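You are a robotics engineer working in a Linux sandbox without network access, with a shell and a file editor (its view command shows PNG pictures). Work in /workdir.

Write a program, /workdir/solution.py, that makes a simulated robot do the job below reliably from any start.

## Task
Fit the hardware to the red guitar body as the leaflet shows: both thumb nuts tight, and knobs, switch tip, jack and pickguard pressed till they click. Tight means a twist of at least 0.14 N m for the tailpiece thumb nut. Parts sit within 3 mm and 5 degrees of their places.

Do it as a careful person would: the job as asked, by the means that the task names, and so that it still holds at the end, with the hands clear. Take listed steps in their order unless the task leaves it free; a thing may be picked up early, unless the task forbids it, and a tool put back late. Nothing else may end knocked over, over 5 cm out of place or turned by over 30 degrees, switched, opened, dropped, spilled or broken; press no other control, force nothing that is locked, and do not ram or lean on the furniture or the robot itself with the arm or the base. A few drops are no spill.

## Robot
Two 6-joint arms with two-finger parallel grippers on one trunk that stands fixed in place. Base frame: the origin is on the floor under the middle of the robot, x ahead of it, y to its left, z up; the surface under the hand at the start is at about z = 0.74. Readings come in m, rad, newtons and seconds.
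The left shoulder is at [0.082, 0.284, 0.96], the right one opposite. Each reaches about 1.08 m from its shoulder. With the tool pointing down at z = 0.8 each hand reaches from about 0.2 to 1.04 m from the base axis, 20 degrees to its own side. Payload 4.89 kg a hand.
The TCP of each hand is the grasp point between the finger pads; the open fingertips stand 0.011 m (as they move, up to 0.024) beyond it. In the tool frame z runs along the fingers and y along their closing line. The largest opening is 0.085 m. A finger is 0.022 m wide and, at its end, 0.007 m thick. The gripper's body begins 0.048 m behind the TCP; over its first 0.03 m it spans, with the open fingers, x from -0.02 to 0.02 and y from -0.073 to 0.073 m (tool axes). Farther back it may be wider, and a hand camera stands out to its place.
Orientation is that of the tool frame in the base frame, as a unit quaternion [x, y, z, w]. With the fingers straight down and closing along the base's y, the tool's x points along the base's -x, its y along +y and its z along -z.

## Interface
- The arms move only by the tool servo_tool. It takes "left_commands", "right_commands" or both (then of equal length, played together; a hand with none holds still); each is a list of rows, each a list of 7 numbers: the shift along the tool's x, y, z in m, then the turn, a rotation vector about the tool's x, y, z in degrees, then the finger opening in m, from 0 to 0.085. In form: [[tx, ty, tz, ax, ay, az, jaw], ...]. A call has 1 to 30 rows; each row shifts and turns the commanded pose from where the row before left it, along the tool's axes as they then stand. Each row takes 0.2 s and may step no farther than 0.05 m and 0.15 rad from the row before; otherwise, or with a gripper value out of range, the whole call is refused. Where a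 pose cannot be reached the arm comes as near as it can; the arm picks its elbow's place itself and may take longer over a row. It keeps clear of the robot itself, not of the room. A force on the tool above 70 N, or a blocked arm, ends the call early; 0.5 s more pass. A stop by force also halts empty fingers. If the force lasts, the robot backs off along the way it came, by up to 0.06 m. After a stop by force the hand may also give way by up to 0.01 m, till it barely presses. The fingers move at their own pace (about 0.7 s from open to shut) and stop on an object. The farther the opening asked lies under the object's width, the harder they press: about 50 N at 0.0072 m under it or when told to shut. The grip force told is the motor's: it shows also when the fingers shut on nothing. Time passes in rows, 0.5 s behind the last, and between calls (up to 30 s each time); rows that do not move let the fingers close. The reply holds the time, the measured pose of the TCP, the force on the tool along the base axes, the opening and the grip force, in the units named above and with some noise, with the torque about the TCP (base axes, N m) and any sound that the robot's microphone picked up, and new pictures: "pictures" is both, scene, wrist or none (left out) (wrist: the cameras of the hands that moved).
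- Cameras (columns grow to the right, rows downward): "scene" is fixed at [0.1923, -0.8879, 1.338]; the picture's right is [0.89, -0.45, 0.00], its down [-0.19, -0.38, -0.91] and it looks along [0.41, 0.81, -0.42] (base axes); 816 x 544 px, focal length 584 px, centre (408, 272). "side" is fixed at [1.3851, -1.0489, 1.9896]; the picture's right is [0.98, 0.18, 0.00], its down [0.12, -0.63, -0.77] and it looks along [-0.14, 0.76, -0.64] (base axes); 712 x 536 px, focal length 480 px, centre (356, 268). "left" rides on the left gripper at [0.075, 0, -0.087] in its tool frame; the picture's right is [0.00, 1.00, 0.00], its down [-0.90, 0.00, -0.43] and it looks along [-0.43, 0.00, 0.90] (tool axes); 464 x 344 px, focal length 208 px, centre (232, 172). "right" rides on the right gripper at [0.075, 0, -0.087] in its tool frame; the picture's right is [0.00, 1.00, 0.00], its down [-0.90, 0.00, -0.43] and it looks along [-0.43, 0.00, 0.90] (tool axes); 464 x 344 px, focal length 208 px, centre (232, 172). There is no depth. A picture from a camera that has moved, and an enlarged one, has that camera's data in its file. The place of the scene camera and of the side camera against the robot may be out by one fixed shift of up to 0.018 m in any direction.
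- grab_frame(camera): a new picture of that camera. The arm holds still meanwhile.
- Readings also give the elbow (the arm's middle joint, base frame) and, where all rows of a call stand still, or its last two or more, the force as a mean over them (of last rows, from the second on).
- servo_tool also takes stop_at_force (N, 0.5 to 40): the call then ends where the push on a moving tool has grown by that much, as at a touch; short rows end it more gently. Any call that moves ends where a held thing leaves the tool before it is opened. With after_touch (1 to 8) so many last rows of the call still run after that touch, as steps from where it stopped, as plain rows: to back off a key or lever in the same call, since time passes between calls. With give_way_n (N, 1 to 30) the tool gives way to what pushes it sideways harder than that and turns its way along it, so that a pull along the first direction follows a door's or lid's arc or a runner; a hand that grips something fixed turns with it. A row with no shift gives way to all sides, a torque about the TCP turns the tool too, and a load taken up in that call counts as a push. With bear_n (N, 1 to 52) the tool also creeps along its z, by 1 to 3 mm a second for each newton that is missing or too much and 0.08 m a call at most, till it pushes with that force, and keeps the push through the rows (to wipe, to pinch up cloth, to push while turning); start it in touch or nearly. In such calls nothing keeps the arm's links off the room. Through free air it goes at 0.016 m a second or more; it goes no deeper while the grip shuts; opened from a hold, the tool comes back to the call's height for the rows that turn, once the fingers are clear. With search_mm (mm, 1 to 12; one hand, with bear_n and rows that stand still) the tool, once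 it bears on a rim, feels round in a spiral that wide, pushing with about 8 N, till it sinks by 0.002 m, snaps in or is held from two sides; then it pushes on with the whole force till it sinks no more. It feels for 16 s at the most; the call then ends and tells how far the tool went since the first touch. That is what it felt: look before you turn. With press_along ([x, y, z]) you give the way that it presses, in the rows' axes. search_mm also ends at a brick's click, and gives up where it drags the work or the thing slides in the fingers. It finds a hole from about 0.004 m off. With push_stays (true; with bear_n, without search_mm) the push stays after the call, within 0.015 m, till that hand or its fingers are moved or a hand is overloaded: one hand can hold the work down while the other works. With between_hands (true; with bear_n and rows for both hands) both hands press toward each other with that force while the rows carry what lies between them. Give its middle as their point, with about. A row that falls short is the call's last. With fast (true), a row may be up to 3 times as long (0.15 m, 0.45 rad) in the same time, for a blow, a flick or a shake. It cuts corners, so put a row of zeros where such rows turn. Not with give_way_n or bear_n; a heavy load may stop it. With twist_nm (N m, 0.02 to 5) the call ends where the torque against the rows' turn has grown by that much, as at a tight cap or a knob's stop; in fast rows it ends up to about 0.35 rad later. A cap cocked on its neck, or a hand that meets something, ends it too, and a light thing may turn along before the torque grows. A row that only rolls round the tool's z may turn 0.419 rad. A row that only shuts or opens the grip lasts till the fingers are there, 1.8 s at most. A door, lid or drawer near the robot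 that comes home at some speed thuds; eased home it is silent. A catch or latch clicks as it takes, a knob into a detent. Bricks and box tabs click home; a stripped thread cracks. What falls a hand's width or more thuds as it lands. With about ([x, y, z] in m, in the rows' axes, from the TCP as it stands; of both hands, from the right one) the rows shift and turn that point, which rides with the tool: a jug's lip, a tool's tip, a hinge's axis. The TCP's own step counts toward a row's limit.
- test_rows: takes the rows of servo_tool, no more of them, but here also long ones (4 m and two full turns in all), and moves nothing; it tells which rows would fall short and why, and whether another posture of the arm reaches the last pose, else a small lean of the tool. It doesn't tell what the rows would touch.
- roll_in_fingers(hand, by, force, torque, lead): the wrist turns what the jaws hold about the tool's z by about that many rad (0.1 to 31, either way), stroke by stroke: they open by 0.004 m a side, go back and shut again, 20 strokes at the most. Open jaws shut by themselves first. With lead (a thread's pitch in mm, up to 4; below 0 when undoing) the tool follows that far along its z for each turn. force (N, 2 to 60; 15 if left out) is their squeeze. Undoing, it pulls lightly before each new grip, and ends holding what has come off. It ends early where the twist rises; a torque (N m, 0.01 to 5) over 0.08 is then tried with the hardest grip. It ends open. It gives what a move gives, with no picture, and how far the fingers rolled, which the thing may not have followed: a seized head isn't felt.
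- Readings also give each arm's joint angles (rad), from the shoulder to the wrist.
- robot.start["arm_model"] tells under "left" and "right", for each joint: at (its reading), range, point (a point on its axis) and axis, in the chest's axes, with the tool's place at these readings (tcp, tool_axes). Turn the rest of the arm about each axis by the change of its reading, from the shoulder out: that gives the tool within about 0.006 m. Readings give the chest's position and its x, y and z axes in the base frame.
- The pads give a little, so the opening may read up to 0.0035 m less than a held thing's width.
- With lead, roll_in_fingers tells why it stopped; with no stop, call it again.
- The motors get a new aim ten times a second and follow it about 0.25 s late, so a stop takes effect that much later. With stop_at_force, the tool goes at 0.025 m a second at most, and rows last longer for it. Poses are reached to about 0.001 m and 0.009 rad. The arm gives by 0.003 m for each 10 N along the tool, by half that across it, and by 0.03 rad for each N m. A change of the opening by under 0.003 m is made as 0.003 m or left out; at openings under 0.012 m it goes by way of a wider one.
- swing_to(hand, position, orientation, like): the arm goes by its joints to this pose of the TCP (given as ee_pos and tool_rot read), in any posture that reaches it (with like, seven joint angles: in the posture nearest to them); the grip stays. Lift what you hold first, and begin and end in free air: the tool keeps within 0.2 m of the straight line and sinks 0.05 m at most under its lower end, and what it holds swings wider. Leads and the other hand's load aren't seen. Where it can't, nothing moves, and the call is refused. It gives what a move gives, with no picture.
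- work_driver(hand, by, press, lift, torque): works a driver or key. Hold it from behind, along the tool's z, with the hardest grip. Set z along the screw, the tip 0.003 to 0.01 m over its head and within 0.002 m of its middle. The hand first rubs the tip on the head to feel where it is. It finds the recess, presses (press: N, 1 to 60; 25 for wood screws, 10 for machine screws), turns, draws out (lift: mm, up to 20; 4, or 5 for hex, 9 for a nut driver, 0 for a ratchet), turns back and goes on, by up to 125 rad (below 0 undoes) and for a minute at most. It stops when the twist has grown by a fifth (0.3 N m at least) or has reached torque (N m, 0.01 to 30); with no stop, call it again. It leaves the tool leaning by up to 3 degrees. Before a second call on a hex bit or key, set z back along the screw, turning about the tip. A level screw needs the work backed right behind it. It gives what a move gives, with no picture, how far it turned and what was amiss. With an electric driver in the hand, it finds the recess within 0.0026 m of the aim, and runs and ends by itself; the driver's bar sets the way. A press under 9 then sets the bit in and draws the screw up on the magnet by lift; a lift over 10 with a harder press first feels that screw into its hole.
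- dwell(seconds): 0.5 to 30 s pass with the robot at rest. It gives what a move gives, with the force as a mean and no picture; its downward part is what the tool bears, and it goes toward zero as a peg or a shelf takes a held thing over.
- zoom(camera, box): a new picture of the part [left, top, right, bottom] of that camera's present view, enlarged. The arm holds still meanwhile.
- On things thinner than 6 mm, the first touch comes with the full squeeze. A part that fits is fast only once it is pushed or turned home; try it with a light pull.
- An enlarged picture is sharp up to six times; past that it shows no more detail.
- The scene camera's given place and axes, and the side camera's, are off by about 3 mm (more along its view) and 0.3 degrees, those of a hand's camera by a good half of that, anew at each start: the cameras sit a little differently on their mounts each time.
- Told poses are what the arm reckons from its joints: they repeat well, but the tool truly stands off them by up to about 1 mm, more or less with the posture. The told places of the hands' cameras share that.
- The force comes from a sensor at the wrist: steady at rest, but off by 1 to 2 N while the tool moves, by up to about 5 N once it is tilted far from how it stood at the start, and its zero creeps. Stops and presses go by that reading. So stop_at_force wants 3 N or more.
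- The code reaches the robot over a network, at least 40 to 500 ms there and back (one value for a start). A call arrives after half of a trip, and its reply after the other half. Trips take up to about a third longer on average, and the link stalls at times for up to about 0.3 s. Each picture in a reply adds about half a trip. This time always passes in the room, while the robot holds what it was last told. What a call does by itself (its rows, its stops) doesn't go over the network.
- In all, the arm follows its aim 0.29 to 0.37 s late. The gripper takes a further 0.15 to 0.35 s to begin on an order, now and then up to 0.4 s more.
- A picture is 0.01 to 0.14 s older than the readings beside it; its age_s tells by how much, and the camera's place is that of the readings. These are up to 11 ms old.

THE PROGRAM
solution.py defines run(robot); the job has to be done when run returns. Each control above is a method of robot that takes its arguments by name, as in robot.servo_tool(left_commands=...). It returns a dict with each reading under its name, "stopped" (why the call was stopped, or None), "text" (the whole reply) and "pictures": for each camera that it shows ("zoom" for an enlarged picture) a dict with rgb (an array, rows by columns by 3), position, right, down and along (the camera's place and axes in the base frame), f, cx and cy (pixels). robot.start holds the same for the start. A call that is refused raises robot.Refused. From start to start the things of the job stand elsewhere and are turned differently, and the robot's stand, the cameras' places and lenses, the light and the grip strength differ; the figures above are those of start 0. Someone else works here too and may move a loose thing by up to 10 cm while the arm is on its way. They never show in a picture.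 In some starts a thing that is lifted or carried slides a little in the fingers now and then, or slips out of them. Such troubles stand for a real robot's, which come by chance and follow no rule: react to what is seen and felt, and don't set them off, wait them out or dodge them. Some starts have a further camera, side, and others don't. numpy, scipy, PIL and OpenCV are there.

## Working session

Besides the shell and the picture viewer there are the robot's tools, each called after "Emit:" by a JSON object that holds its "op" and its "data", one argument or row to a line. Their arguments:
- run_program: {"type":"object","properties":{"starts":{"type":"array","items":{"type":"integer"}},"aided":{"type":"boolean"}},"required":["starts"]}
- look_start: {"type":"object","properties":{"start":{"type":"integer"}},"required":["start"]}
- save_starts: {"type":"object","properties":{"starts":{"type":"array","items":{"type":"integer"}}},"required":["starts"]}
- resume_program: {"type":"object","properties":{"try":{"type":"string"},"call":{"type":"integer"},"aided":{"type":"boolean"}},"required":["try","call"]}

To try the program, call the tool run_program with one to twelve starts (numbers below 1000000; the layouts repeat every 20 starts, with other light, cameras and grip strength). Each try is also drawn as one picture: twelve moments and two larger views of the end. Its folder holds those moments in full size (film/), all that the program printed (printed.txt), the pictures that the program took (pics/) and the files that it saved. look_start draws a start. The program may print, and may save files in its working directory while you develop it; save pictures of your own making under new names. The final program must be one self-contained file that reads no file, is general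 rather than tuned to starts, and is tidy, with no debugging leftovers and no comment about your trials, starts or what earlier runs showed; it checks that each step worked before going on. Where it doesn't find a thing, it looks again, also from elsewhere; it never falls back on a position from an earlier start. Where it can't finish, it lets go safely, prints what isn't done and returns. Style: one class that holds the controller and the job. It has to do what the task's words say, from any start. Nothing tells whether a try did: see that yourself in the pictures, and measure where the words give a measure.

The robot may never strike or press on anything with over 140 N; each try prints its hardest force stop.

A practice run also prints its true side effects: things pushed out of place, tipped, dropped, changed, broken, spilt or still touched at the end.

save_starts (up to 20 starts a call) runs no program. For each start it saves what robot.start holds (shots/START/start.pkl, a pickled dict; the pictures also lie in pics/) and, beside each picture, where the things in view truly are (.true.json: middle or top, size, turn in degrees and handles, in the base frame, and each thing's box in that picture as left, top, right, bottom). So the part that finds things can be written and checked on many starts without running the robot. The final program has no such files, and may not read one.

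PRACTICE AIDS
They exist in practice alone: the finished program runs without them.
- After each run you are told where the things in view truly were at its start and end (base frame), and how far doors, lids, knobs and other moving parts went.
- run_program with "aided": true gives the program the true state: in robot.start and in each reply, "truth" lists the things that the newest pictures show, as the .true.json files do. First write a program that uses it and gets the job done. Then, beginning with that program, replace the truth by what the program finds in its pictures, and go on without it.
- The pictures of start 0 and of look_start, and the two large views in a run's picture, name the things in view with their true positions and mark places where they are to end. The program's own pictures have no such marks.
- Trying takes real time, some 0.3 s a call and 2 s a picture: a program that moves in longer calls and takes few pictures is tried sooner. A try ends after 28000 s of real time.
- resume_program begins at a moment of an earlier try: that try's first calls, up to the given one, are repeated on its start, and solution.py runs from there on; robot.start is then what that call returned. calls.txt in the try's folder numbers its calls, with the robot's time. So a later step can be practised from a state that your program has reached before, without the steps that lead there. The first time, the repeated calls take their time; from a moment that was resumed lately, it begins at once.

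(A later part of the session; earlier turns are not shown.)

```bash
cd /workdir && cat src/a_geom.py src/b_draw.py src/c_parts.py
```

```text
"""Fits the hardware to the guitar body in the order of the leaflet.

Every part and the body have an edge model that is fitted to zoomed pictures
of the hand cameras. A part that lies badly is first set down upright. Each
part is measured again in the fingers, lowered onto its place under force
control, and checked by eye before the next one is taken.

Lengths are metres, except in the drawings of the parts, which are millimetres.
Poses are 4 x 4 matrices.
"""
import contextlib
import itertools
from types import SimpleNamespace

import cv2
import numpy as np
from scipy import ndimage
from scipy.spatial import ConvexHull, cKDTree
from scipy.spatial.transform import Rotation

MM = 0.001
HANDS = ("left", "right")
SIDE = {"left": 1, "right": -1}
OTHER = {"left": "right", "right": "left"}
UP = np.array([0.0, 0.0, 1.0])
OPEN = 0.085
TABLE_HEIGHT = 0.74
UPRIGHT_REACH = 0.88
MAP_CORNER, MAP_SIZE = np.array([0.3, -0.8]), np.array([1000, 1600])
DETOUR = 6
PUSH = 0.04
THIN = 6 * MM
NUT_TORQUE = 0.2
TAKER_LOOKS = ((0, 0.035, -0.09), (0, -0.035, -0.09), (0, 0, -0.04))
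WINDOW, PROBES, LEVELS = 32, 50, 5
CLEAR = 0.26
TROUBLES = (RuntimeError, ValueError, IndexError)


# ---------------------------------------------------------------- geometry

def frame(position=(0, 0, 0), rotation=None):
    pose = np.eye(4)
    pose[:3, 3] = position
    if rotation is not None:
        pose[:3, :3] = rotation
    return pose


def spin(vector):
    return cv2.Rodrigues(np.array(vector, float))[0]


def rotvec(rotation):
    return Rotation.from_matrix(rotation).as_rotvec()


def turn(axis, degrees):
    return spin(np.radians(degrees) * np.eye(3)["xyz".index(axis)])


def place(pose, points):
    return np.asarray(points) @ pose[:3, :3].T + pose[:3, 3]


def inverse(pose):
    return frame(-pose[:3, :3].T @ pose[:3, 3], pose[:3, :3].T)


def shifted(pose, shift):
    return frame(pose[:3, 3] + shift, pose[:3, :3])


def unit(vectors):
    vectors = np.asarray(vectors, float)
    return vectors / np.maximum(np.linalg.norm(vectors, axis=-1, keepdims=True), 1e-12)


def angle(a, b):
    return np.degrees(np.arccos(np.clip(unit(a) @ unit(b), -1, 1)))


def aligning(a, b):
    """The smallest rotation that takes direction a to direction b."""
    axis = np.cross(a, b)
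    if np.linalg.norm(axis) < 1e-9:
        axis = np.cross(a, [0.6, 0.7, 0.4])
    return spin(unit(axis) * np.radians(angle(a, b)))


def levelled(pose):
    return frame(pose[:3, 3], aligning(pose[:3, 2], UP) @ pose[:3, :3])


def heading_of(direction):
    return np.degrees(np.arctan2(direction[1], direction[0]))


def pointing_down(yaw=0.0, tilt=0.0):
    """Tool axes with the fingers down, leant away from the camera's side by tilt."""
    return turn("z", yaw) @ turn("y", 180 - tilt)


def sphere_points(count):
    k = np.arange(count) + 0.5
    z, around = 1 - 2 * k / count, k * np.pi * (3 - np.sqrt(5))
    return np.c_[np.sqrt(1 - z * z) * np.cos(around), np.sqrt(1 - z * z) * np.sin(around), z]


SIGHTS = sphere_points(200)


def direction_layer(directions):
    """Sorts level directions into eight classes, opposite ones alike."""
    return np.rint(np.arctan2(directions[..., 1], directions[..., 0]) * 8 / np.pi).astype(int) % 8


def project(view, points):
    local = place(inverse(view.pose), points)
    return view.f * local[..., :2] / np.maximum(local[..., 2:], 1e-3) + view.centre


def on_level(view, pixels, height):
    """Where the rays through these pixels meet the level plane at that height."""
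    local = (np.asarray(pixels, float) - view.centre) / view.f
    rays = local @ view.pose[:3, :2].T + view.pose[:3, 2]
    return view.pose[:3, 3] + rays * (height - view.pose[2, 3]) / np.minimum(rays[..., 2:], -1e-3)


def sample(image, pixels):
    pixels = (pixels - 0.5).astype(np.float32)
    return cv2.remap(image, pixels[..., 0], pixels[..., 1], cv2.INTER_LINEAR,
                     borderMode=cv2.BORDER_REPLICATE).astype(np.float32)


def coloured(rgb, low, high):
    """Which pixels lie within bounds on hue, saturation and value."""
    hsv = cv2.cvtColor(rgb.astype(np.float32) / 255.01, cv2.COLOR_RGB2HSV)
    return ((hsv >= low) & (hsv <= high)).all(axis=2)


def cord_coloured(rgb):
    """Strong colours other than the browns of the table and the amber of the knobs."""
    return coloured(rgb, (0, 0.55, 0.2), (8, 1, 1)) | coloured(rgb, (44, 0.55, 0.2), (360, 1, 1))


def level_grid(low, high, spacing, height):
    return np.dstack(np.meshgrid(np.arange(low[0], high[0], spacing), np.arange(low[1], high[1], spacing), height))


def lattice(low, high, spacing):
    axes = [np.linspace(a, b, int(np.ceil((b - a) / spacing)) + 1) for a, b in zip(low, high)]
    return np.stack(np.meshgrid(*axes), axis=-1).reshape(-1, len(axes))


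def box_skin(low, high, spacing):
    grid = lattice(low, high, spacing)
    return grid[(np.isclose(grid, low) | np.isclose(grid, high)).any(axis=1)]


def in_boxes(points, boxes, margin=0.0):
    points = points[..., None, :]
    return ((points > boxes[:, 0] - margin) & (points < boxes[:, 1] + margin)).all(axis=-1).any(axis=-1)


def convex(corners):
    centre = (corners.min(axis=0) + corners.max(axis=0)) / 2
    return SimpleNamespace(corners=corners, centre=centre, radius=np.linalg.norm(corners - centre, axis=1).max(),
                           planes=np.unique(ConvexHull(corners).equations.round(7), axis=0))


def moved(pose, shape):
    normals = shape.planes[:, :3] @ pose[:3, :3].T
    return SimpleNamespace(centre=place(pose, shape.centre), radius=shape.radius,
                           planes=np.c_[normals, shape.planes[:, 3] - normals @ pose[:3, 3]])


def hidden(points, eye, shape, margin=0.0):
    """Which points a convex shape, grown by margin, hides from the eye."""
    rays, offset = unit(points - eye), shape.centre - eye
    result = offset @ offset - (rays @ offset) ** 2 < (shape.radius + 2 * abs(margin)) ** 2
    normals, levels = shape.planes[:, :3], shape.planes[:, 3] - margin
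    start = points[result] @ normals.T + levels
    rate = normals @ eye + levels - start
    cut = -start / np.where(np.abs(rate) < 1e-12, 1e-12, rate)
    enter = np.where(rate < 0, cut, 0.0).max(axis=1)
    leave = np.where(rate > -1e-12, cut, 1.0).min(axis=1)
    result[result] = np.maximum(enter, 0) < np.minimum(leave, 1)
    return result


# ---------------------------------------------------------------- drawing tools

def circle(diameter, at=(0, 0), sides=None):
    sides = sides or (32 if diameter > 10 else 16)
    around = np.arange(sides) * 2 * np.pi / sides
    return np.c_[np.cos(around), np.sin(around)] * diameter / 2 + at


def oblong(length, width, radius=0.0, at=(0, 0)):
    corners = np.array([[1, 1], [-1, 1], [-1, -1], [1, -1]]) * [length / 2 - radius, width / 2 - radius]
    if not radius:
        return corners + at
    steps = 6 if length > 95 else 3
    arcs = [(k + np.linspace(0, 1, steps + 1)) * np.pi / 2 for k in range(4)]
    return np.vstack([c + radius * np.c_[np.cos(a), np.sin(a)] for c, a in zip(corners, arcs)]) + at


def at_height(outline, z):
    return np.c_[outline, np.full(len(outline), float(z))]


def solid(*levels, sharp=None):
    """A body through outlines given as (z, outline) from below; sharp lists the rims that show."""
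    rings = [at_height(outline, z) for z, outline in levels]
    ahead = [np.roll(ring, -1, axis=0) for ring in rings]
    walls = [unit(np.cross(ahead[i] - rings[i], rings[i + 1] - rings[i])) for i in range(len(rings) - 1)]
    faces = [np.tile(-UP, (len(rings[0]), 1))] + walls + [np.tile(UP, (len(rings[0]), 1))]
    sharp = (0, len(rings) - 1) if sharp is None else sharp
    edges = [(ring, ahead[i], faces[i], faces[i + 1], np.full(len(ring), i in sharp))
             for i, ring in enumerate(rings)]
    for i, wall in enumerate(walls):
        before = np.roll(wall, 1, axis=0)
        edges.append((rings[i], rings[i + 1], before, wall, (before * wall).sum(axis=1) < 0.6))
    return SimpleNamespace(edges=edges, corners=np.vstack(rings))


def block(outline, low, high, sharp=None):
    return solid((low, outline), (high, outline), sharp=sharp)


def rod(diameter, low, high, at=(0, 0), sides=None, sharp=None):
    return block(circle(diameter, at, sides), low, high, sharp)


def lathed(*levels, sharp=None):
    """A round body through (z, diameter) pairs."""
    return solid(*[(z, circle(diameter, sides=32)) for z, diameter in levels], sharp=sharp)


def mark(outline, z, facing=1):
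    """An outline that shows on a flat face, as the mouth of a hole does."""
    ring = at_height(outline, z)
    normal = np.tile(facing * UP, (len(ring), 1))
    edges = [(ring, np.roll(ring, -1, axis=0), normal, normal, np.ones(len(ring), bool))]
    return SimpleNamespace(edges=edges, corners=None)


def pocket(outline, sides=None):
    """The rim of a cavity in the face z = 0, or its first few sides."""
    ring = at_height(outline, 0)
    ahead = np.roll(ring, -1, axis=0)
    edge = (ring, ahead, np.tile(UP, (len(ring), 1)), unit(np.cross(UP, ahead - ring)), np.ones(len(ring), bool))
    return SimpleNamespace(edges=[tuple(column[:sides] for column in edge)], corners=None)


def placed(piece, rotation, shift=(0, 0, 0)):
    pose = frame(shift, rotation)
    edges = [(place(pose, start), place(pose, end), first @ rotation.T, second @ rotation.T, crease)
             for start, end, first, second, crease in piece.edges]
    return SimpleNamespace(edges=edges, corners=None if piece.corners is None else place(pose, piece.corners))


def edge_model(pieces, spacing=1.0):
    """Points along all edges of a drawing, each with its direction, its two faces and the length it counts for."""
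    columns = []
    for owner, piece in enumerate(pieces):
        weight = 2.5 if piece.corners is None and len(piece.edges[0][0]) <= 16 else 1
        for start, end, first, second, crease in piece.edges:
            length = np.linalg.norm(end - start, axis=1)
            count = np.ceil(length / spacing - 0.2).astype(int).clip(1)
            k = np.repeat(np.arange(len(start)), count)
            share = np.concatenate([(np.arange(n) + 0.5) / n for n in count])[:, None]
            columns.append(((start[k] + share * (end - start)[k]) * MM, unit(end - start)[k], first[k],
                            second[k], crease[k], weight * (length / count)[k] * MM, np.full(len(k), owner)))
    names = ("points", "tangents", "first", "second", "crease", "length", "owner")
    model = SimpleNamespace(**{n: np.concatenate(c) for n, c in zip(names, zip(*columns))})
    model.solids = {i: convex(p.corners * MM) for i, p in enumerate(pieces) if p.corners is not None}
    return model


def visible_edges(model, eye, blockers=()):
    """Indices of the model's points that show as edges from the eye (model axes)."""
    sight = unit(eye - model.points)
    first, second = (sight * model.first).sum(axis=1), (sight * model.second).sum(axis=1)
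    shows = ((first > 0) != (second > 0)) | (model.crease & (np.minimum(first, second) > 0.15))
    shows &= np.abs((sight * model.tangents).sum(axis=1)) < 0.97
    index = np.flatnonzero(shows)
    for owner, shape in model.solids.items():
        index = index[(model.owner[index] == owner) | ~hidden(model.points[index], eye, shape, -0.15 * MM)]
    for shape in blockers:
        index = index[~hidden(model.points[index], eye, shape, 0.5 * MM)]
    return index


def skin_of(model, spacing=1.5 * MM):
    """Points all over the surface of a model's solids."""
    points = [model.points[np.isin(model.owner, list(model.solids))][::2]]
    for shape in model.solids.values():
        low, high = shape.corners.min(axis=0), shape.corners.max(axis=0)
        grid = lattice(low + 0.2 * MM, high - 0.2 * MM, spacing)
        depth = (grid @ shape.planes[:, :3].T + shape.planes[:, 3]).max(axis=1)
        points.append(grid[(depth <= 0) & (depth > -spacing)])
    return np.vstack(points)


# ---------------------------------------------------------------- the hand

def fingertip_reach(opening):
    """How far the fingertips stand beyond the TCP."""
    return np.sqrt(0.057 ** 2 - (opening / 2 - 0.006) ** 2) - 0.0331


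def hand_boxes(opening):
    """The hand as boxes (low corner, high corner) in tool axes; the first four are the fingers."""
    inner, tip = opening / 2 / MM, fingertip_reach(opening) / MM
    halves = [((-11, inner, tip - 37.5), (11, inner + 7, tip)),
              ((-8, inner + 7, tip - 37.5), (8, inner + 13.5, tip - 6)),
              ((-20, inner, tip - 62), (20, inner + 33, tip - 37))]
    boxes = [np.sort(np.array(half) * [1, sign, 1], axis=0) for half in halves for sign in (1, -1)]
    wide = 64 + inner / 4
    boxes += [((-20, -wide, -86), (20, wide, -48)), ((-56, -45, -135), (38, 45, -86)),
              ((38, -16, -135), (100, 16, -84)), ((-46, -46, -240), (46, 46, -135))]
    return np.array(boxes, float) * MM


def hand_points(opening):
    """Points on the fingers' lower ends, close together, and on the rest of the hand, farther apart."""
    boxes = hand_boxes(opening)
    fingers = [box_skin(np.maximum(low, high - [1, 1, 0.021]), high, 3.6 * MM) for low, high in boxes[:4]]
    return np.vstack(fingers), np.vstack([box_skin(low, high, 14 * MM) for low, high in boxes[4:]])


def pad_drawing():
    """The two finger pads at the largest opening, in tool axes."""
    arc = np.linspace(0, np.pi / 2, 5)
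    corner = np.c_[6.3 + 4.65 * np.cos(arc), 5.95 + 4.65 * np.sin(arc)]
    profile = np.vstack([[(10.95, -26.7)], corner, corner[::-1] * [-1, 1], [(-10.95, -26.7)]])
    pad = solid((42.7, profile), (44.3, profile), (49.4, profile), sharp=(1, 2))
    return [placed(pad, np.array([[1.0, 0, 0], [0, 0, sign], [0, 1, 0]])) for sign in (1, -1)]


# ---------------------------------------------------------------- the guitar and its hardware
# The body's axes: x toward the neck, y away from the control cavity, z = 0 on its face.

BOARD_LEVEL, TABLE_LEVEL = -38 * MM, -47 * MM
BOARD_OUTLINE = oblong(800, 320, at=(11, -20))
FIXTURES = [(oblong(30, 29, at=(291, -45)), 13), *[(oblong(9, 25, at=(x, -119)), 17) for x in (310, 342)]]
BODY_OUTLINE = np.array([
    (-169, 0), (-165, -68), (-152, -102), (-130, -124), (-96, -130), (-48, -126), (0, -116), (48, -106),
    (136, -110), (156, -102), (161, -86), (143, -64), (146, -45), (172, -34), (174, -4), (172, 30),
    (186, 58), (189, 78), (160, 95), (132, 102), (88, 97), (48, 87), (24, 89), (-12, 102), (-52, 120),
    (-84, 125), (-112, 122), (-136, 110), (-156, 84), (-167, 52)], float)
GUARD_OUTLINE = np.array([
    (-59.5, 17.4), (-58.9, 10.8), (-55.1, 3.6), (-50.2, -2.1), (-43.8, -6.8), (-35.2, -11.2), (-25.9, -14.7),
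    (-15.3, -18.0), (-5.2, -20.3), (8.1, -22.5), (25.5, -24.0), (39.1, -23.8), (47.1, -22.9), (55.2, -21.0),
    (60.3, -17.7), (61.5, -13.8), (60.2, -7.2), (56.0, 4.4), (55.9, 14.8), (54.5, 19.2), (49.4, 22.3),
    (40.7, 23.8), (29.0, 24.4), (-2.5, 24.1), (-31.4, 24.6), (-45.1, 24.2), (-56.1, 22.0)])
STRINGS = (np.arange(6) - 2.5) * 10.22
SHAFTS, LEVER = (-45, -12, 21), 50


def body_drawing():
    pieces = [pocket(oblong(34.7, 84.6, 6.15, (x, 0))) for x in (-3.9, 86.2)]
    pieces += [pocket(oblong(114.5, 21.5, at=(-69.1, -89))), pocket(oblong(44, 51.9, at=(136.4, 0)), 3),
               mark(circle(16, (-142, -20)), 0), mark(circle(4.7, (44.2, -71.1)), 0),
               mark(circle(4.7, (104.3, -71.1)), 0)]
    for sign in (1, -1):
        post, stud = (-44, 37.05 * sign), (-88, 41.1 * sign)
        pieces += [mark(circle(16.4, post), 5.1), rod(3.7, 5.1, 14.7, post, sharp=()),
                   mark(circle(14.3, stud), 3.2), rod(5.9, 3.2, 21.3, stud, sharp=())]
    return pieces


def board_drawing():
    level = BOARD_LEVEL / MM
    return [mark(BOARD_OUTLINE, level)] + [block(outline, level, level + height) for outline, height in FIXTURES]


def stand_drawing(height):
    """The leaflet on its stand, about the middle of its lower edge, up to a height on the page."""
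    page = block(oblong(420, height, at=(0, height / 2)), -0.5, 0, sharp=(1,))
    if height < 297:
        page.edges = [tuple(column[1:] for column in page.edges[1])]
    return [placed(page, turn("x", 63), (0, 0, 3))]


def part_drawings():
    """Each kind of part upright about its middle, with its length along x."""
    case = oblong(84.4, 34.45, 6.65)
    pickup = [solid((-12.25, oblong(82, 32, 5.5)), (-10.5, case), (10, case), (12.25, oblong(83.2, 33.25, 6.05)),
                    sharp=(1, 3))] + [mark(circle(5.25, (x, 0)), 13.15) for x in STRINGS]
    bar = oblong(87, 13, 4)
    bridge = [solid((-6.5, bar), (1.4, bar), (2.4, oblong(85, 11, 3)), sharp=(0,))]
    bridge += [solid((2.4, oblong(9.05, 5.8, at=(x, 0))), (6.2, oblong(9.05, 0.3, at=(x, 0))), sharp=(0,))
               for x in STRINGS]
    bar, face = oblong(99.4, 17.5, 7.9), oblong(96.2, 14.3, 6.3)
    tailpiece = [solid((-5.6, face), (-4.1, bar), (4.2, bar), (5.7, face), sharp=(1,))]
    guard = [block(GUARD_OUTLINE, 5.5, 8, sharp=(1,))]
    for sign in (1, -1):
        bridge += [mark(circle(4.15, (37.07 * sign, 0)), z, facing) for z, facing in ((2.4, 1), (-6.5, -1))]
        tailpiece += [mark(circle(6.35, (41 * sign, 0)), z, facing) for z, facing in ((5.7, 1), (-5.6, -1))]
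        tailpiece += [placed(mark(circle(2.4, (x, -0.6 * sign), 8), 8.75), turn("x", 90 * sign)) for x in STRINGS]
        peg = (30 * sign, 0)
        guard += [mark(circle(5.85, peg), 8.4), rod(9, -1, 5.5, peg, sharp=(0,)), rod(4.8, -8.5, -1, peg, sharp=())]
    nut = [lathed((-5.5, 19.7), (-4.75, 21.2), (4.75, 21.2), (5.5, 19.7)),
           mark(circle(6.55), 5.5), mark(circle(6.55), -5.5, -1)]
    jack = [rod(15.8, -13.2, 4.4, sharp=(0,)), lathed((4.4, 30), (6.2, 32.15), (7.5, 19), sharp=(1,)),
            rod(17.1, 7.5, 13.45, sides=6), mark(circle(6.15), 13.45)]
    plate = [block(oblong(113, 21), -15.2, -1.2, sharp=(0,)), block(oblong(132.1, 29.3, 12.3), -1.2, 0, sharp=(1,)),
             rod(9.75, 0, 6.3, (LEVER, 0), sharp=(1,)), rod(3.2, 6.3, 13.1, (LEVER, 0), sharp=(1,))]
    plate += [rod(5.7, 2.4, 11.7, (x, 0), sharp=(1,)) for x in SHAFTS]
    knob = [lathed((-8, 20.6), (-7.1, 22.15), (-1.6, 22.4), (6.45, 20.2), (8, 17.15), sharp=(1, 4)),
            mark(circle(6.2), -8, -1)]
    tip = [lathed((-7.85, 10.45), (-5.65, 11.8), (4.9, 11.8), (7.85, 6.15)), mark(circle(3.55), -7.85, -1)]
    plug = [rod(14.3, -14, 13), rod(12.5, -19, -14), rod(6.3, -49, -19, sharp=()), rod(7, 13, 22, sharp=())]
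    return {"black pickup": pickup, "cream pickup": pickup, "bridge": bridge, "tailpiece": tailpiece,
            "thumb nut": nut, "jack": jack, "control plate": plate, "knob": knob, "switch tip": tip,
            "pickguard": guard, "patch plug": plug}


def pinch(rotation, middle, width, span, length=0.0, step=0.0, cost=0.0):
    """Where the pads may close on a part: along the y of these axes, about middle.

    They meet it between the heights in span, over length along x; the second
    pad's place lies higher than the first's by step.
    """
    patch = lattice((-length / 2, 0, span[0]), (length / 2, 0, span[1]), 2.0)
    return SimpleNamespace(pose=frame(np.array(middle) * MM, rotation), width=width * MM, cost=cost,
                           patches=[(patch + sign * step / 2 * UP) * MM for sign in (1, -1)],
                           offsets=(0,) if length else (0, 3, -3, 6, -6))


def bar_pinches(width, span, places, thickness=None):
    """Across a bar's sides and, for one that lies on its side, across its top and bottom."""
    pinches = [pinch(np.eye(3), (x, 0, 0), width, span, 24, cost=abs(x) / 25) for x in places]
    if thickness:
        low, high = thickness
        pinches += [pinch(turn("x", 90), (x, 0, (low + high) / 2), high - low, (2 - width / 2, width / 2 - 2), 24,
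                          cost=2 + abs(x) / 25) for x in places]
    return pinches


def round_pinches(width, span, cost=0.0):
    return [pinch(turn("z", around), (0, 0, 0), width, span, cost=cost) for around in range(0, 180, 15)]


def guard_pinches():
    """Across the pickguard's long edges, a little askew if need be, and across both its pegs."""
    pinches = [pinch(turn("z", 90), (0, 0, 0), 69, (-1, 5), cost=2)]
    for x, skew in itertools.product((-28, -20, -10, 0, 12, 25), range(-15, 16, 5)):
        curved = np.interp(min(x + 11, 30), *GUARD_OUTLINE[1:12].T)
        width, lean = 24.3 - curved, np.radians(skew)
        pinches.append(pinch(turn("x", skew), (x, (24.3 + curved) / 2, 6.75),
                             width * np.cos(lean) + 2.5 * abs(np.sin(lean)), (-1, 1), 16,
                             width * np.sin(lean), abs(x - 10) / 25 + abs(skew) / 4))
    return pinches


def grip_row(pose, width, cost, approach=None, span=None):
    """The tool's pose and opening once the fingers are shut, and before, if they turn the part in shutting."""
    return pose, width, cost, pose if approach is None else approach, span or width


def guard_face_grips():
    """The pickguard mostly leans on one edge. These grips take the raised edge by its faces and swing it up."""
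    for x, sign, slant, swing, side in itertools.product((-25, -10, 5, 20, 35), (1, -1), (0, 25, -25),
                                                         (0, 8, 16, 24), (0, 180)):
        edge = 24.3 if sign > 0 else np.interp(x, *GUARD_OUTLINE[1:15].T)
        axes = turn("z", slant) @ turn("x", 90 * sign) @ turn("z", side)
        pose = frame(np.array([x, edge - 14 * sign, 6.75]) * MM - fingertip_reach(0) * axes[:, 2], axes)
        hinge = frame((0, -24 * sign * MM, 6.75 * MM))
        span = 6 * MM + 2 * (abs(edge) + 24) * MM * np.sin(np.radians(swing))
        yield grip_row(pose, 2.5 * MM, 3 + abs(x) / 40 + abs(slant) / 25 + swing / 12,
                       hinge @ frame(rotation=turn("x", swing * sign)) @ inverse(hinge) @ pose, span)


def pinch_grips(pinches, skin):
    """All tool poses, in the part's axes, in which the pads get a fair bite on it."""
    for spot in pinches:
        tip, boxes = fingertip_reach(spot.width), hand_boxes(spot.width + 1.6 * MM)[:7]
        for lean, side in itertools.product(range(0, 360, 15), (0, 180)):
            axes = turn("y", lean) @ turn("z", side)
            patches = [patch @ axes for patch in spot.patches]
            nearest = max(patch[:, 2].min() for patch in patches)
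            shifts = np.array([(x * MM, 0, nearest + depth * MM - tip) for x in spot.offsets
                               for depth in (2, 2.7, 3.5, 4.5, 5.5, 7, 9, 12)])
            inside = [patch - shifts[:, None] for patch in patches]
            bites = np.min([np.minimum(np.minimum(tip - p[..., 2], 0.012 - np.abs(p[..., 0])),
                                       p[..., 2] - tip + 0.036).max(axis=1) for p in inside], axis=0)
            points = place(inverse(spot.pose), skin) @ axes
            points = points[(np.abs(points[:, 1]) > spot.width / 2 + 0.8 * MM) | (points[:, 2] < nearest - 0.03)]
            struck = in_boxes(points[::3] - shifts[:, None], boxes).any(axis=1)
            for shift, bite in zip(shifts[~struck], bites[~struck]):
                if bite > 1.5 * MM:
                    yield grip_row(spot.pose @ frame(axes @ shift, axes), spot.width,
                                   spot.cost + 12 * MM / min(bite, 9 * MM) + abs(shift[0]) / 0.02)


def grip_table(kind):
    rows = [*pinch_grips(kind.pinches, kind.skin), *(guard_face_grips() if kind.name == "pickguard" else ())]
    return SimpleNamespace(**dict(zip(("pose", "width", "cost", "approach", "span"), map(np.array, zip(*rows)))))


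def bar_attitudes(rolls, pitches, step, period):
    return np.array([turn("z", yaw) @ turn("y", pitch) @ turn("x", roll)
                     for roll, pitch, yaw in itertools.product(rolls, pitches, np.arange(0, period, step))])


def round_attitudes(count, spins=(0,)):
    return np.array([aligning(UP, axis) @ turn("z", around)
                     for axis in [UP, -UP, *sphere_points(count)] for around in spins])


def unlike(kind, one, other):
    """Whether two attitudes of a part differ clearly, its symmetries aside."""
    if kind.round:
        return all(angle(one @ same[:, 2], other[:, 2]) > 20 for same in kind.turns)
    return all(np.trace((one @ same).T @ other) < 1 + 2 * np.cos(np.radians(20)) for same in kind.turns)


def shape_of(name, drawing, spacing=1.0, **traits):
    """All that is needed to look for a thing in pictures."""
    model = edge_model(drawing, spacing)
    corners = np.vstack([shape.corners for shape in model.solids.values()])
    radius = np.linalg.norm(corners, axis=1).max()
    shown = visible_edges(model, np.array([0.2, 0.2, 1]) * (0.25 + 3 * radius))
    traits = {"turns": [np.eye(3)], "round": False, "corners": corners, **traits}
    return SimpleNamespace(name=name, drawing=drawing, model=model, radius=radius, outlines={},
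                           edge_length=model.length[shown].sum(), **traits)


def catalogue():
    """The kinds of loose thing.

    colour bounds hue, saturation and value; turns are a part's symmetries; rolls
    are the ways a long part mostly lies; entry is the way from the first touch
    to the seat; steady is the lean (degrees) from which it falls back upright.
    """
    half = [np.eye(3), turn("z", 180)]
    white, places = ((0, 0, 0.62), (360, 0.25, 1)), (0, 10, -10, 20, -20)
    pickup = dict(pinches=bar_pinches(34.3, (-10, 11.5), (0, 12, -12, 22, -22), (-12.25, 13)), turns=half,
                  rolls=(0, 90, 180), entry=14.5)
    hexagon = [pinch(turn("z", around), (0, 0, 0), 14.8, (8, 13.4), 6) for around in (0, 60, 120)]
    kinds = {
        "black pickup": dict(colour=((0, 0, 0), (360, 1, 0.54)), **pickup),
        "cream pickup": dict(colour=((15, 0.06, 0.55), (90, 0.5, 1)), **pickup),
        "bridge": dict(pinches=bar_pinches(13, (-6, 1.5), places, (-6.5, 6.3)), turns=half, rolls=(0, 90, 180),
                       entry=9.6, colour=((0, 0, 0), (360, 0.8, 1))),
        "tailpiece": dict(pinches=bar_pinches(17.6, (-5, 3.7), places, (-5.5, 5.5)), turns=half, rolls=(0, 90),
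                          entry=18, upright_bias=0.14),
        "thumb nut": dict(pinches=round_pinches(21, (-4.7, 4.7)), turns=[np.eye(3), turn("x", 180)], round=True,
                          entry=7, screws=True, upright_bias=0, steady=30),
        "jack": dict(pinches=hexagon + round_pinches(32, (4.4, 6.4), 2) + round_pinches(15.7, (-13, 0), 2),
                     round=True, entry=18, clicks=True),
        "control plate": dict(pinches=bar_pinches(29.2, (-1.5, 0), (0, 15, -15, 30, -30), (-15.3, 13)),
                              rolls=(0, 25, -25, 72, -72, 135, -135), entry=14),
        "knob": dict(pinches=round_pinches(22, (-7, 4)), round=True, entry=11, clicks=True, steady=30,
                     colour=((24, 0.42, 0.45), (56, 1, 1))),
        "switch tip": dict(pinches=round_pinches(11.8, (-5.6, 4.9)), round=True, entry=9, clicks=True, colour=white),
        "pickguard": dict(pinches=guard_pinches(), rolls=(0, 16, -16, 32, -32, 50, -50, 180), entry=7.5, clicks=True,
                          colour=white),
        "patch plug": dict(pinches=[], round=True, colour=((0, 0.45, 0.2), (360, 1, 1)), upright_bias=0)}
    defaults = dict(clicks=False, screws=False, steady=10, upright_bias=0.05, colour=((0, 0, 0), (360, 0.55, 1)))
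    for name, drawing in part_drawings().items():
        kind = kinds[name] = shape_of(name, drawing, **{**defaults, **kinds[name]})
        kind.skin = skin_of(kind.model)
        kind.press_points = [(x, 0, kind.corners[:, 2].max()) for x in ((0.03, -0.03) if name == "pickguard" else (0,))]
        kind.grips = grip_table(kind) if kind.pinches else None
        if name == "patch plug":
            kind.likely = kind.possible = bar_attitudes((90,), (0,), 4, 360)
        elif kind.round:
            kind.likely, kind.possible = round_attitudes(60), round_attitudes(300, (0, 20, 40)[:1 + 2 * (name == "jack")])
        else:
            kind.likely = bar_attitudes(kind.rolls, (0,), 4, 360 // len(kind.turns))
            kind.possible = bar_attitudes(range(0, 360, 15), (0, 11, -11, 22, -22), 3, 360 // len(kind.turns))
        kind.propped = kind.likely
        if not kind.round:
            leaning = bar_attitudes((0, 16, -16), (0, 11, -11, 20, -20), 4, 360 // len(kind.turns))
            kind.propped = np.vstack([kind.likely, leaning])
        kind.upright = kind.possible[kind.possible[:, 2, 2] > kind.possible[:, 2, 2].max() - 1e-4]
    return kinds


def leaflet():
    """The steps in their order: the kind of part and its seat, in the body's axes."""
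    across, plate = turn("z", 90), np.array([-69.1, -89, 1.5])
    seats = [("black pickup", (-3.9, 0, -2.6), across), ("cream pickup", (86.2, 0, -2.6), across),
             ("bridge", (-44, 0, 11.8), across), ("tailpiece", (-88, 0, 9), across),
             ("thumb nut", (-88, 41.1, 20), None), ("thumb nut", (-88, -41.1, 20), None),
             ("jack", (-142, -20, -4.5), None), ("control plate", plate, None)]
    seats += [("knob", plate + (x, 0, 10), None) for x in SHAFTS]
    seats += [("switch tip", plate + (LEVER, 0, 13.5), None), ("pickguard", (74.25, -71.1, 1), None)]
    return [(name, frame(np.array(position) * MM, rotation)) for name, position, rotation in seats]
```

```bash
cd /workdir && cat src/d_robot.py src/e_fit.py
```

```text
class GuitarJob:
    """Controls both arms and does the job. A step that goes wrong raises RuntimeError and is tried anew."""

    def __init__(self, robot):
        self.robot = robot
        self.state = dict(robot.start)
        self.jaw = dict.fromkeys(HANDS, OPEN)
        self.held = dict.fromkeys(HANDS)
        self.mount = {hand: inverse(self.tool(hand)) @ self.camera_pose(robot.start["pictures"][hand])
                      for hand in HANDS}
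        self.lens = {hand: robot.start["pictures"][hand] for hand in HANDS}
        self.correction = {hand: np.eye(4) for hand in HANDS}
        self.kinds = catalogue()
        self.steps = [SimpleNamespace(kind=self.kinds[name], seat=seat, fitted=None, placed=None, hand=None, fast=False)
                      for name, seat in leaflet()]
        self.sightings, self.loose, self.mistaken, self.failed_grips = [], [], [], []
        self.body = self.bench = self.terrain = None
        self.body_skin = skin_of(edge_model(body_drawing()))
        self.slab = convex(lattice((-0.2, -0.14, -0.04), (0.2, 0.14, -0.001), 1.0))
        self.clutter = {}
        self.calibrated = dict.fromkeys(HANDS, False)
        self.body_doubted, self.lost = False, SimpleNamespace(kind=None, point=np.zeros(3))
        self.scans, self.stale = dict.fromkeys(HANDS, 0), set(HANDS)
        self.clicks = self.vain_searches = self.detours = 0
        self.reachable, self.seatings = {}, {}

    # ------------------------------------------------------------ the arms

    def call(self, control, **arguments):
        try:
            reply = getattr(self.robot, control)(**arguments)
        except self.robot.Refused as refusal:
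            raise RuntimeError(f"{control} was refused: {refusal}") from refusal
        self.state.update(reply)
        self.clicks += any(line.startswith("heard") and ("snap" in line or "click" in line)
                           for line in reply["text"].split("\n"))
        for hand in HANDS:
            if self.held[hand] and "left the tool" in (reply["stopped"] or "") and hand + "_commands" in arguments:
                self.held[hand].gone = True
        return reply

    def tool(self, hand):
        return frame(self.state[hand + "_ee_pos"], Rotation.from_quat(self.state[hand + "_tool_rot"]).as_matrix())

    def opening(self, hand):
        return float(np.clip(self.state[hand + "_opening"], 0, OPEN))

    def shoulder(self, hand):
        return self.forward(hand, self.robot.start["arm_model"][hand]["at"])[1][0]

    def forward(self, hand, joints):
        """The tool's pose at these joint angles, and a point on each joint's axis with its direction."""
        arm = self.robot.start["arm_model"][hand]
        link = frame(self.state["chest position"], np.transpose(self.state["chest axes"]))
        points, axes = [], []
        for point, axis, change in zip(np.array(arm["point"]), np.array(arm["axis"]), np.subtract(joints, arm["at"])):
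            points.append(place(link, point))
            axes.append(link[:3, :3] @ axis)
            rotation = spin(axis * change)
            link = link @ frame(point - rotation @ point, rotation)
        return link @ frame(arm["tcp"], np.transpose(arm["tool_axes"])), np.array(points), np.array(axes)

    def solve(self, hand, goal):
        """Joint angles for a tool pose, well inside their ranges and away from singular postures, or None."""
        arm = self.robot.start["arm_model"][hand]
        low, high = np.transpose(arm["range"])
        joints = np.array(arm["at"])
        pose, points, axes = self.forward(hand, joints)
        if np.linalg.norm(goal[:3, 3] - 0.24 * goal[:3, 2] - points[0]) > 1.03:
            return None
        x = pose[:3, :3].T @ aligning(goal[:3, 2], pose[:3, 2]) @ goal[:3, 0]
        joints[6] += np.arctan2(x[1], x[0]) * np.sign(axes[6] @ pose[:3, 2])
        for _ in range(20):
            pose, points, axes = self.forward(hand, joints)
            error = np.r_[goal[:3, 3] - pose[:3, 3], 0.3 * rotvec(goal[:3, :3] @ pose[:3, :3].T)]
            if np.linalg.norm(error) < 0.3 * MM:
                joints[6] = (joints[6] + np.pi) % (2 * np.pi) - np.pi
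                inside = np.all((high == low) | ((joints > low + 0.15) & (joints < high - 0.15)))
                return joints if inside and joints[3] > 0.25 and 0.45 < joints[5] < np.pi - 0.45 else None
            jacobian = np.c_[np.cross(axes, pose[:3, 3] - points), 0.3 * axes].T
            step = jacobian.T @ np.linalg.solve(jacobian @ jacobian.T + 1e-5 * np.eye(6), error)
            joints = joints + step * min(1, 0.5 / np.abs(step).max())
            joints[3] = max(joints[3], 0.1)
        return None

    def servo(self, hand, poses, rest=0, **options):
        """Runs the tool through poses, one a row, and then rests; stops early where a call is stopped."""
        path = [self.tool(hand)] + list(poses)
        steps = [inverse(a) @ b for a, b in zip(path, path[1:])] + [np.eye(4)] * rest
        rows = [[*step[:3, 3].tolist(), *np.degrees(rotvec(step[:3, :3])).tolist(), float(self.jaw[hand])]
                for step in steps]
        for first in range(0, len(rows), 30):
            reply = self.call("servo_tool", **{hand + "_commands": rows[first:first + 30]}, **options)
            if reply["stopped"]:
                break
        return reply

    @staticmethod
    def line(start, goal, pace):
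        """Poses along the straight way to the goal, at most pace apart."""
        shift, turned = goal[:3, 3] - start[:3, 3], rotvec(goal[:3, :3] @ start[:3, :3].T)
        count = int(max(np.linalg.norm(shift) / pace, np.linalg.norm(turned) / 0.13)) + 1
        return [frame(start[:3, 3] + share * shift, spin(share * turned) @ start[:3, :3])
                for share in np.arange(1, count + 1) / count]

    def go(self, hand, poses, rest=1):
        """Moves through free air and makes sure that the tool got there."""
        reply = self.servo(hand, poses, rest)
        if reply["stopped"]:
            raise RuntimeError(f"the {hand} hand was stopped: {reply['stopped']}")
        if self.missed(hand, poses[-1]) > 6 * MM:
            self.servo(hand, self.line(self.tool(hand), poses[-1], 0.02), 2)
            if self.missed(hand, poses[-1]) > 6 * MM:
                raise RuntimeError(f"the {hand} hand fell short of its goal")

    def missed(self, hand, goal):
        error = inverse(self.tool(hand)) @ goal
        return np.linalg.norm(error[:3, 3]) + 0.05 * np.linalg.norm(rotvec(error[:3, :3]))

    def glide(self, hand, goal, pace=0.02):
        self.go(hand, self.line(self.tool(hand), goal, pace))

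    def settle(self, hand, goal):
        """Brings the tool exactly to a nearby goal."""
        for _ in range(4):
            self.go(hand, self.line(self.tool(hand), goal, 0.01), rest=3)
            if self.missed(hand, goal) < 0.25 * MM:
                break

    def feel(self, hand, goal, force, pace=1 * MM):
        """Creeps toward the goal and tells whether a touch ended the move."""
        reply = self.servo(hand, self.line(self.tool(hand), goal, pace), rest=1, stop_at_force=force)
        return bool(reply["stopped"])

    def ease_off(self, hand):
        """Takes the load off the tool, which would else spring forward as the fingers open."""
        for _ in range(6):
            tool, force = self.tool(hand), np.array(self.state[hand + "_force"])
            if np.linalg.norm(force) < 6.5:
                break
            give = 0.12 * MM * (force + tool[:3, 2] * (force @ tool[:3, 2]))
            self.servo(hand, self.line(tool, shifted(tool, give), 3 * MM), rest=2)

    def bear_down(self, hand, force, **options):
        self.servo(hand, [], rest=10, bear_n=force, press_along=(self.tool(hand)[:3, :3].T @ -UP).tolist(), **options)
        self.ease_off(hand)

    def set_jaw(self, hand, opening):
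        self.jaw[hand] = float(np.clip(opening, 0, OPEN))
        self.servo(hand, [], rest=3)

    def travel(self, hand, goal, margin=12 * MM):
        """Goes to the goal over everything on the way, no higher than need be."""
        start, joints = self.tool(hand), np.array(self.state[hand + "_joint angles"])
        target = self.solve(hand, goal)
        if target is None:
            raise RuntimeError(f"the {hand} hand cannot reach its goal")
        shift = goal[:3, 3] - start[:3, 3]
        count = int(max(np.linalg.norm(shift) / 0.04, np.abs(target - joints).max() / 0.13)) + 1
        while True:
            path = [frame(start[:3, 3] + share * shift, self.forward(hand, joints + share * (target - joints))[0][:3, :3])
                    for share in np.arange(1, count) / count] + [goal]
            if max(np.linalg.norm(rotvec(a[:3, :3].T @ b[:3, :3])) for a, b in zip([start] + path, path)) < 0.145:
                break
            count += 1 + count // 5
        probes = np.array([pose for a, b in zip([start] + path, path) for pose in self.line(a, b, 0.01)])
        lack = margin - self.room_on_way(hand, probes)
        if lack.max() > 0:
            level = (probes[:, 2, 3] + lack).max()
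            first, *across = [shifted(pose, max(level - pose[2, 3], 0) * UP) for pose in [start] + path]
            path = self.line(start, first, 0.025) + across + self.line(across[-1], goal, 0.025)
        self.go(hand, path, rest=2)

    def park(self, hand):
        """Takes the empty hand up and out to its own side."""
        goal = frame((0.42, 0.56 * SIDE[hand], self.bench[2, 3] + 0.25), pointing_down())
        if self.missed(hand, goal) > 0.02:
            self.travel(hand, goal, 0.04)

    def use(self, hand):
        self.park(OTHER[hand])

    # ------------------------------------------------------------ the hand cameras

    @staticmethod
    def camera_pose(picture):
        axes = np.c_[picture["right"], picture["down"], picture["along"]]
        return frame(picture["position"], Rotation.from_matrix(axes).as_matrix())

    def camera(self, hand, tool):
        """The hand's camera at a tool pose, without a picture."""
        lens = self.lens[hand]
        return SimpleNamespace(pose=tool @ self.mount[hand] @ self.correction[hand], f=lens["f"],
                               centre=np.array([lens["cx"], lens["cy"]]), size=np.array(lens["rgb"].shape[1::-1]))

    def hand_shapes(self, hand, tool):
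        return [moved(tool, convex(lattice(low, high, 1.0))) for low, high in hand_boxes(self.opening(hand))[:7]]

    def zoom(self, hand, box):
        picture = self.call("zoom", camera=hand, box=[int(round(side)) for side in box])["pictures"]["zoom"]
        told = self.camera_pose(picture)
        tool = told @ inverse(self.mount[hand])
        return SimpleNamespace(rgb=picture["rgb"], pose=told @ self.correction[hand], f=picture["f"],
                               centre=np.array([picture["cx"], picture["cy"]]), tool=tool, hand=hand,
                               blockers=self.hand_shapes(hand, tool), blurred={}, edges=None)

    def zoom_on(self, hand, points, border=6 * MM):
        """An enlarged picture that takes in these points, with a border round them."""
        camera = self.camera(hand, self.tool(hand))
        pixels = project(camera, points).clip(0, camera.size)
        low, high = pixels.min(axis=0), pixels.max(axis=0)
        extent = high - low + 2 * border * camera.f / np.linalg.norm(np.mean(points, axis=0) - camera.pose[:3, 3])
        half = camera.size / 2 * np.clip((extent / camera.size).max(), 1 / 6, 1)
        middle = ((low + high) / 2).clip(half, camera.size - half)
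        return self.zoom(hand, np.r_[middle - half, middle + half])

    def calibrate(self, hand):
        """Finds how the camera sits on its mount from where it sees the open finger pads."""
        back = inverse(self.mount[hand] @ self.correction[hand])
        pads = edge_model([placed(pad, back[:3, :3], back[:3, 3] / MM) for pad in pad_drawing()])
        camera = self.camera(hand, self.tool(hand))
        views = [self.zoom_on(hand, place(camera.pose, shape.corners), 4 * MM) for shape in pads.solids.values()]
        for view in views:
            view.pose, view.blockers = np.eye(4), []
        prior = (np.eye(4), np.eye(3), (3, 3, 3, 0.12, 0.12, 0.12))
        fits = [self.fit(pads, frame(shift * MM), views, (4, 2.5, 1.6, 1, 0.6, 0.4, 0.25), prior)
                for shift in lattice((-6, -6, -6), (6, 6, 6), 3.0)]
        scores = [self.agreement(pads, pose, views)[0] for pose in fits]
        if max(scores) > 0.62:
            self.correction[hand] = self.correction[hand] @ inverse(fits[int(np.argmax(scores))])
        return max(scores) > 0.62

    # ------------------------------------------------------------ fitting models to pictures

    @staticmethod
    def smoothed(view, step):
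        if step not in view.blurred:
            view.blurred[step] = cv2.GaussianBlur(np.ascontiguousarray(view.rgb), (0, 0), 0.75 * step)
        return view.blurred[step]

    @staticmethod
    def edges_in(view, model, pose):
        """Indices of the model's edge points that lie in the picture and show."""
        back = inverse(pose)
        blockers = [moved(back, shape) for shape in view.blockers]
        index = visible_edges(model, place(back, view.pose[:3, 3]), blockers)
        pixels = project(view, place(pose, model.points[index]))
        return index[((pixels > 3) & (pixels < np.array(view.rgb.shape[1::-1]) - 3)).all(axis=1)]

    def match_edges(self, view, model, pose, index, reach):
        """Looks across each model edge, as far as reach, for the picture's edge.

        Gives the points, their gaps to the edges found (m), the gaps' gradients
        with respect to the points, and how clear each edge is (0 to 1).
        """
        points = place(pose, model.points[index])
        local = place(inverse(view.pose), points)
        pixels = project(view, points)
        along = unit(project(view, points + 1e-4 * model.tangents[index] @ pose[:3, :3].T) - pixels)
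        across = along[:, ::-1] * [1, -1]
        grain = local[:, 2] / view.f
        span = max(reach / np.median(grain), 2.0)
        step = int(2 ** np.clip(np.round(np.log2(span / 7)), 0, 3))
        offsets = np.arange(-np.ceil(span / step) - 2, np.ceil(span / step) + 3) * step
        line = pixels[:, None] + offsets[:, None] * across[:, None]
        image = self.smoothed(view, step)
        profile = sum(sample(image, line + k * step * along[:, None]) for k in (-1.5, 0, 1.5)) / 3
        light = np.linalg.norm(profile[:, 1:-1], axis=2)
        slope = np.linalg.norm(profile[:, 2:] - profile[:, :-2], axis=2) / np.sqrt(0.25 + light / 300)
        left, middle, right = slope[:, :-2], slope[:, 1:-1], slope[:, 2:]
        clear = np.where((middle >= left) & (middle > right), middle ** 2 / (middle ** 2 + 14 ** 2), 0)
        bias = np.exp(-1.5 * (offsets[2:-2] / span) ** 2) * (middle + 1) ** 0.15
        best = np.arange(len(points)), (clear * bias).argmax(axis=1)
        bend = np.minimum(left[best] - 2 * middle[best] + right[best], -1e-6)
        found = offsets[2:-2][best[1]] + step * np.clip(0.5 * (left[best] - right[best]) / bend, -0.5, 0.5)
        gradient = np.c_[across, -(across * local[:, :2]).sum(axis=1) / local[:, 2]] @ view.pose[:3, :3].T
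        return SimpleNamespace(points=points, gap=found * grain, gradient=gradient, clear=clear[best],
                               length=model.length[index], grain=grain)

    @staticmethod
    def normal_equations(match, jacobian, reach):
        """Robust least squares terms; each 4 mm of edge counts as one reading."""
        noise = 0.3 * reach + 0.3 * match.grain
        weight = match.clear * match.length / (4 * MM) / noise ** 2 / (1 + (match.gap / noise) ** 2) ** 1.5
        return jacobian.T @ (jacobian * weight[:, None]), jacobian.T @ (weight * match.gap)

    def fit(self, model, pose, views, reaches=(2.5, 1.6, 1.0, 0.6, 0.4), prior=None):
        """Refines a pose by the pictures' edges.

        prior is (pose, axes, spreads): the expected pose, and its spread in three
        shifts (mm) and three turns (degrees) about those axes.
        """
        expected, axes, spreads = prior or (pose, np.eye(3), (8, 8, 8, 20, 20, 20))
        scaled = np.kron(np.eye(2), axes.T) / (np.array(spreads) * np.repeat([MM, np.pi / 180], 3))[:, None]
        stiffness = scaled.T @ scaled
        for reach in reaches:
            shown = [self.edges_in(view, model, pose) for view in views]
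            for _ in range(3):
                error = np.r_[expected[:3, 3] - pose[:3, 3], rotvec(expected[:3, :3] @ pose[:3, :3].T)]
                lhs, rhs = stiffness.copy(), stiffness @ error
                for view, index in zip(views, shown):
                    if len(index):
                        match = self.match_edges(view, model, pose, index, reach * MM)
                        jacobian = np.c_[match.gradient, np.cross(match.points - pose[:3, 3], match.gradient)]
                        a, b = self.normal_equations(match, jacobian, reach * MM)
                        lhs, rhs = lhs + a, rhs + b
                change = 1.3 * np.linalg.solve(lhs, rhs)
                pose = frame(pose[:3, 3] + change[:3], spin(change[3:]) @ pose[:3, :3])
        return pose

    def best_fit(self, model, seeds, views, reaches, spreads=(8, 8, 8, 20, 20, 20)):
        """Refines each of the seeds and returns the best result: the share of its edges confirmed, and its pose."""
        poses = [self.fit(model, seed, views, reaches, (seed, np.eye(3), spreads)) for seed in seeds]
        return max(((self.agreement(model, pose, views)[0], pose) for pose in poses), key=lambda one: one[0])

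    def agreement(self, model, pose, views):
        """The share of the model's visible edges that the pictures confirm, and their length per view."""
        confirmed = total = 0.0
        for view in views:
            index = self.edges_in(view, model, pose)
            if len(index):
                match = self.match_edges(view, model, pose, index, 0.5 * MM)
                near = np.exp(-0.5 * (match.gap / (0.2 * MM + 0.55 * match.grain)) ** 2)
                confirmed += (match.length * match.clear * near).sum()
                total += match.length.sum()
        return confirmed / max(total, 1e-9), total / len(views)
```

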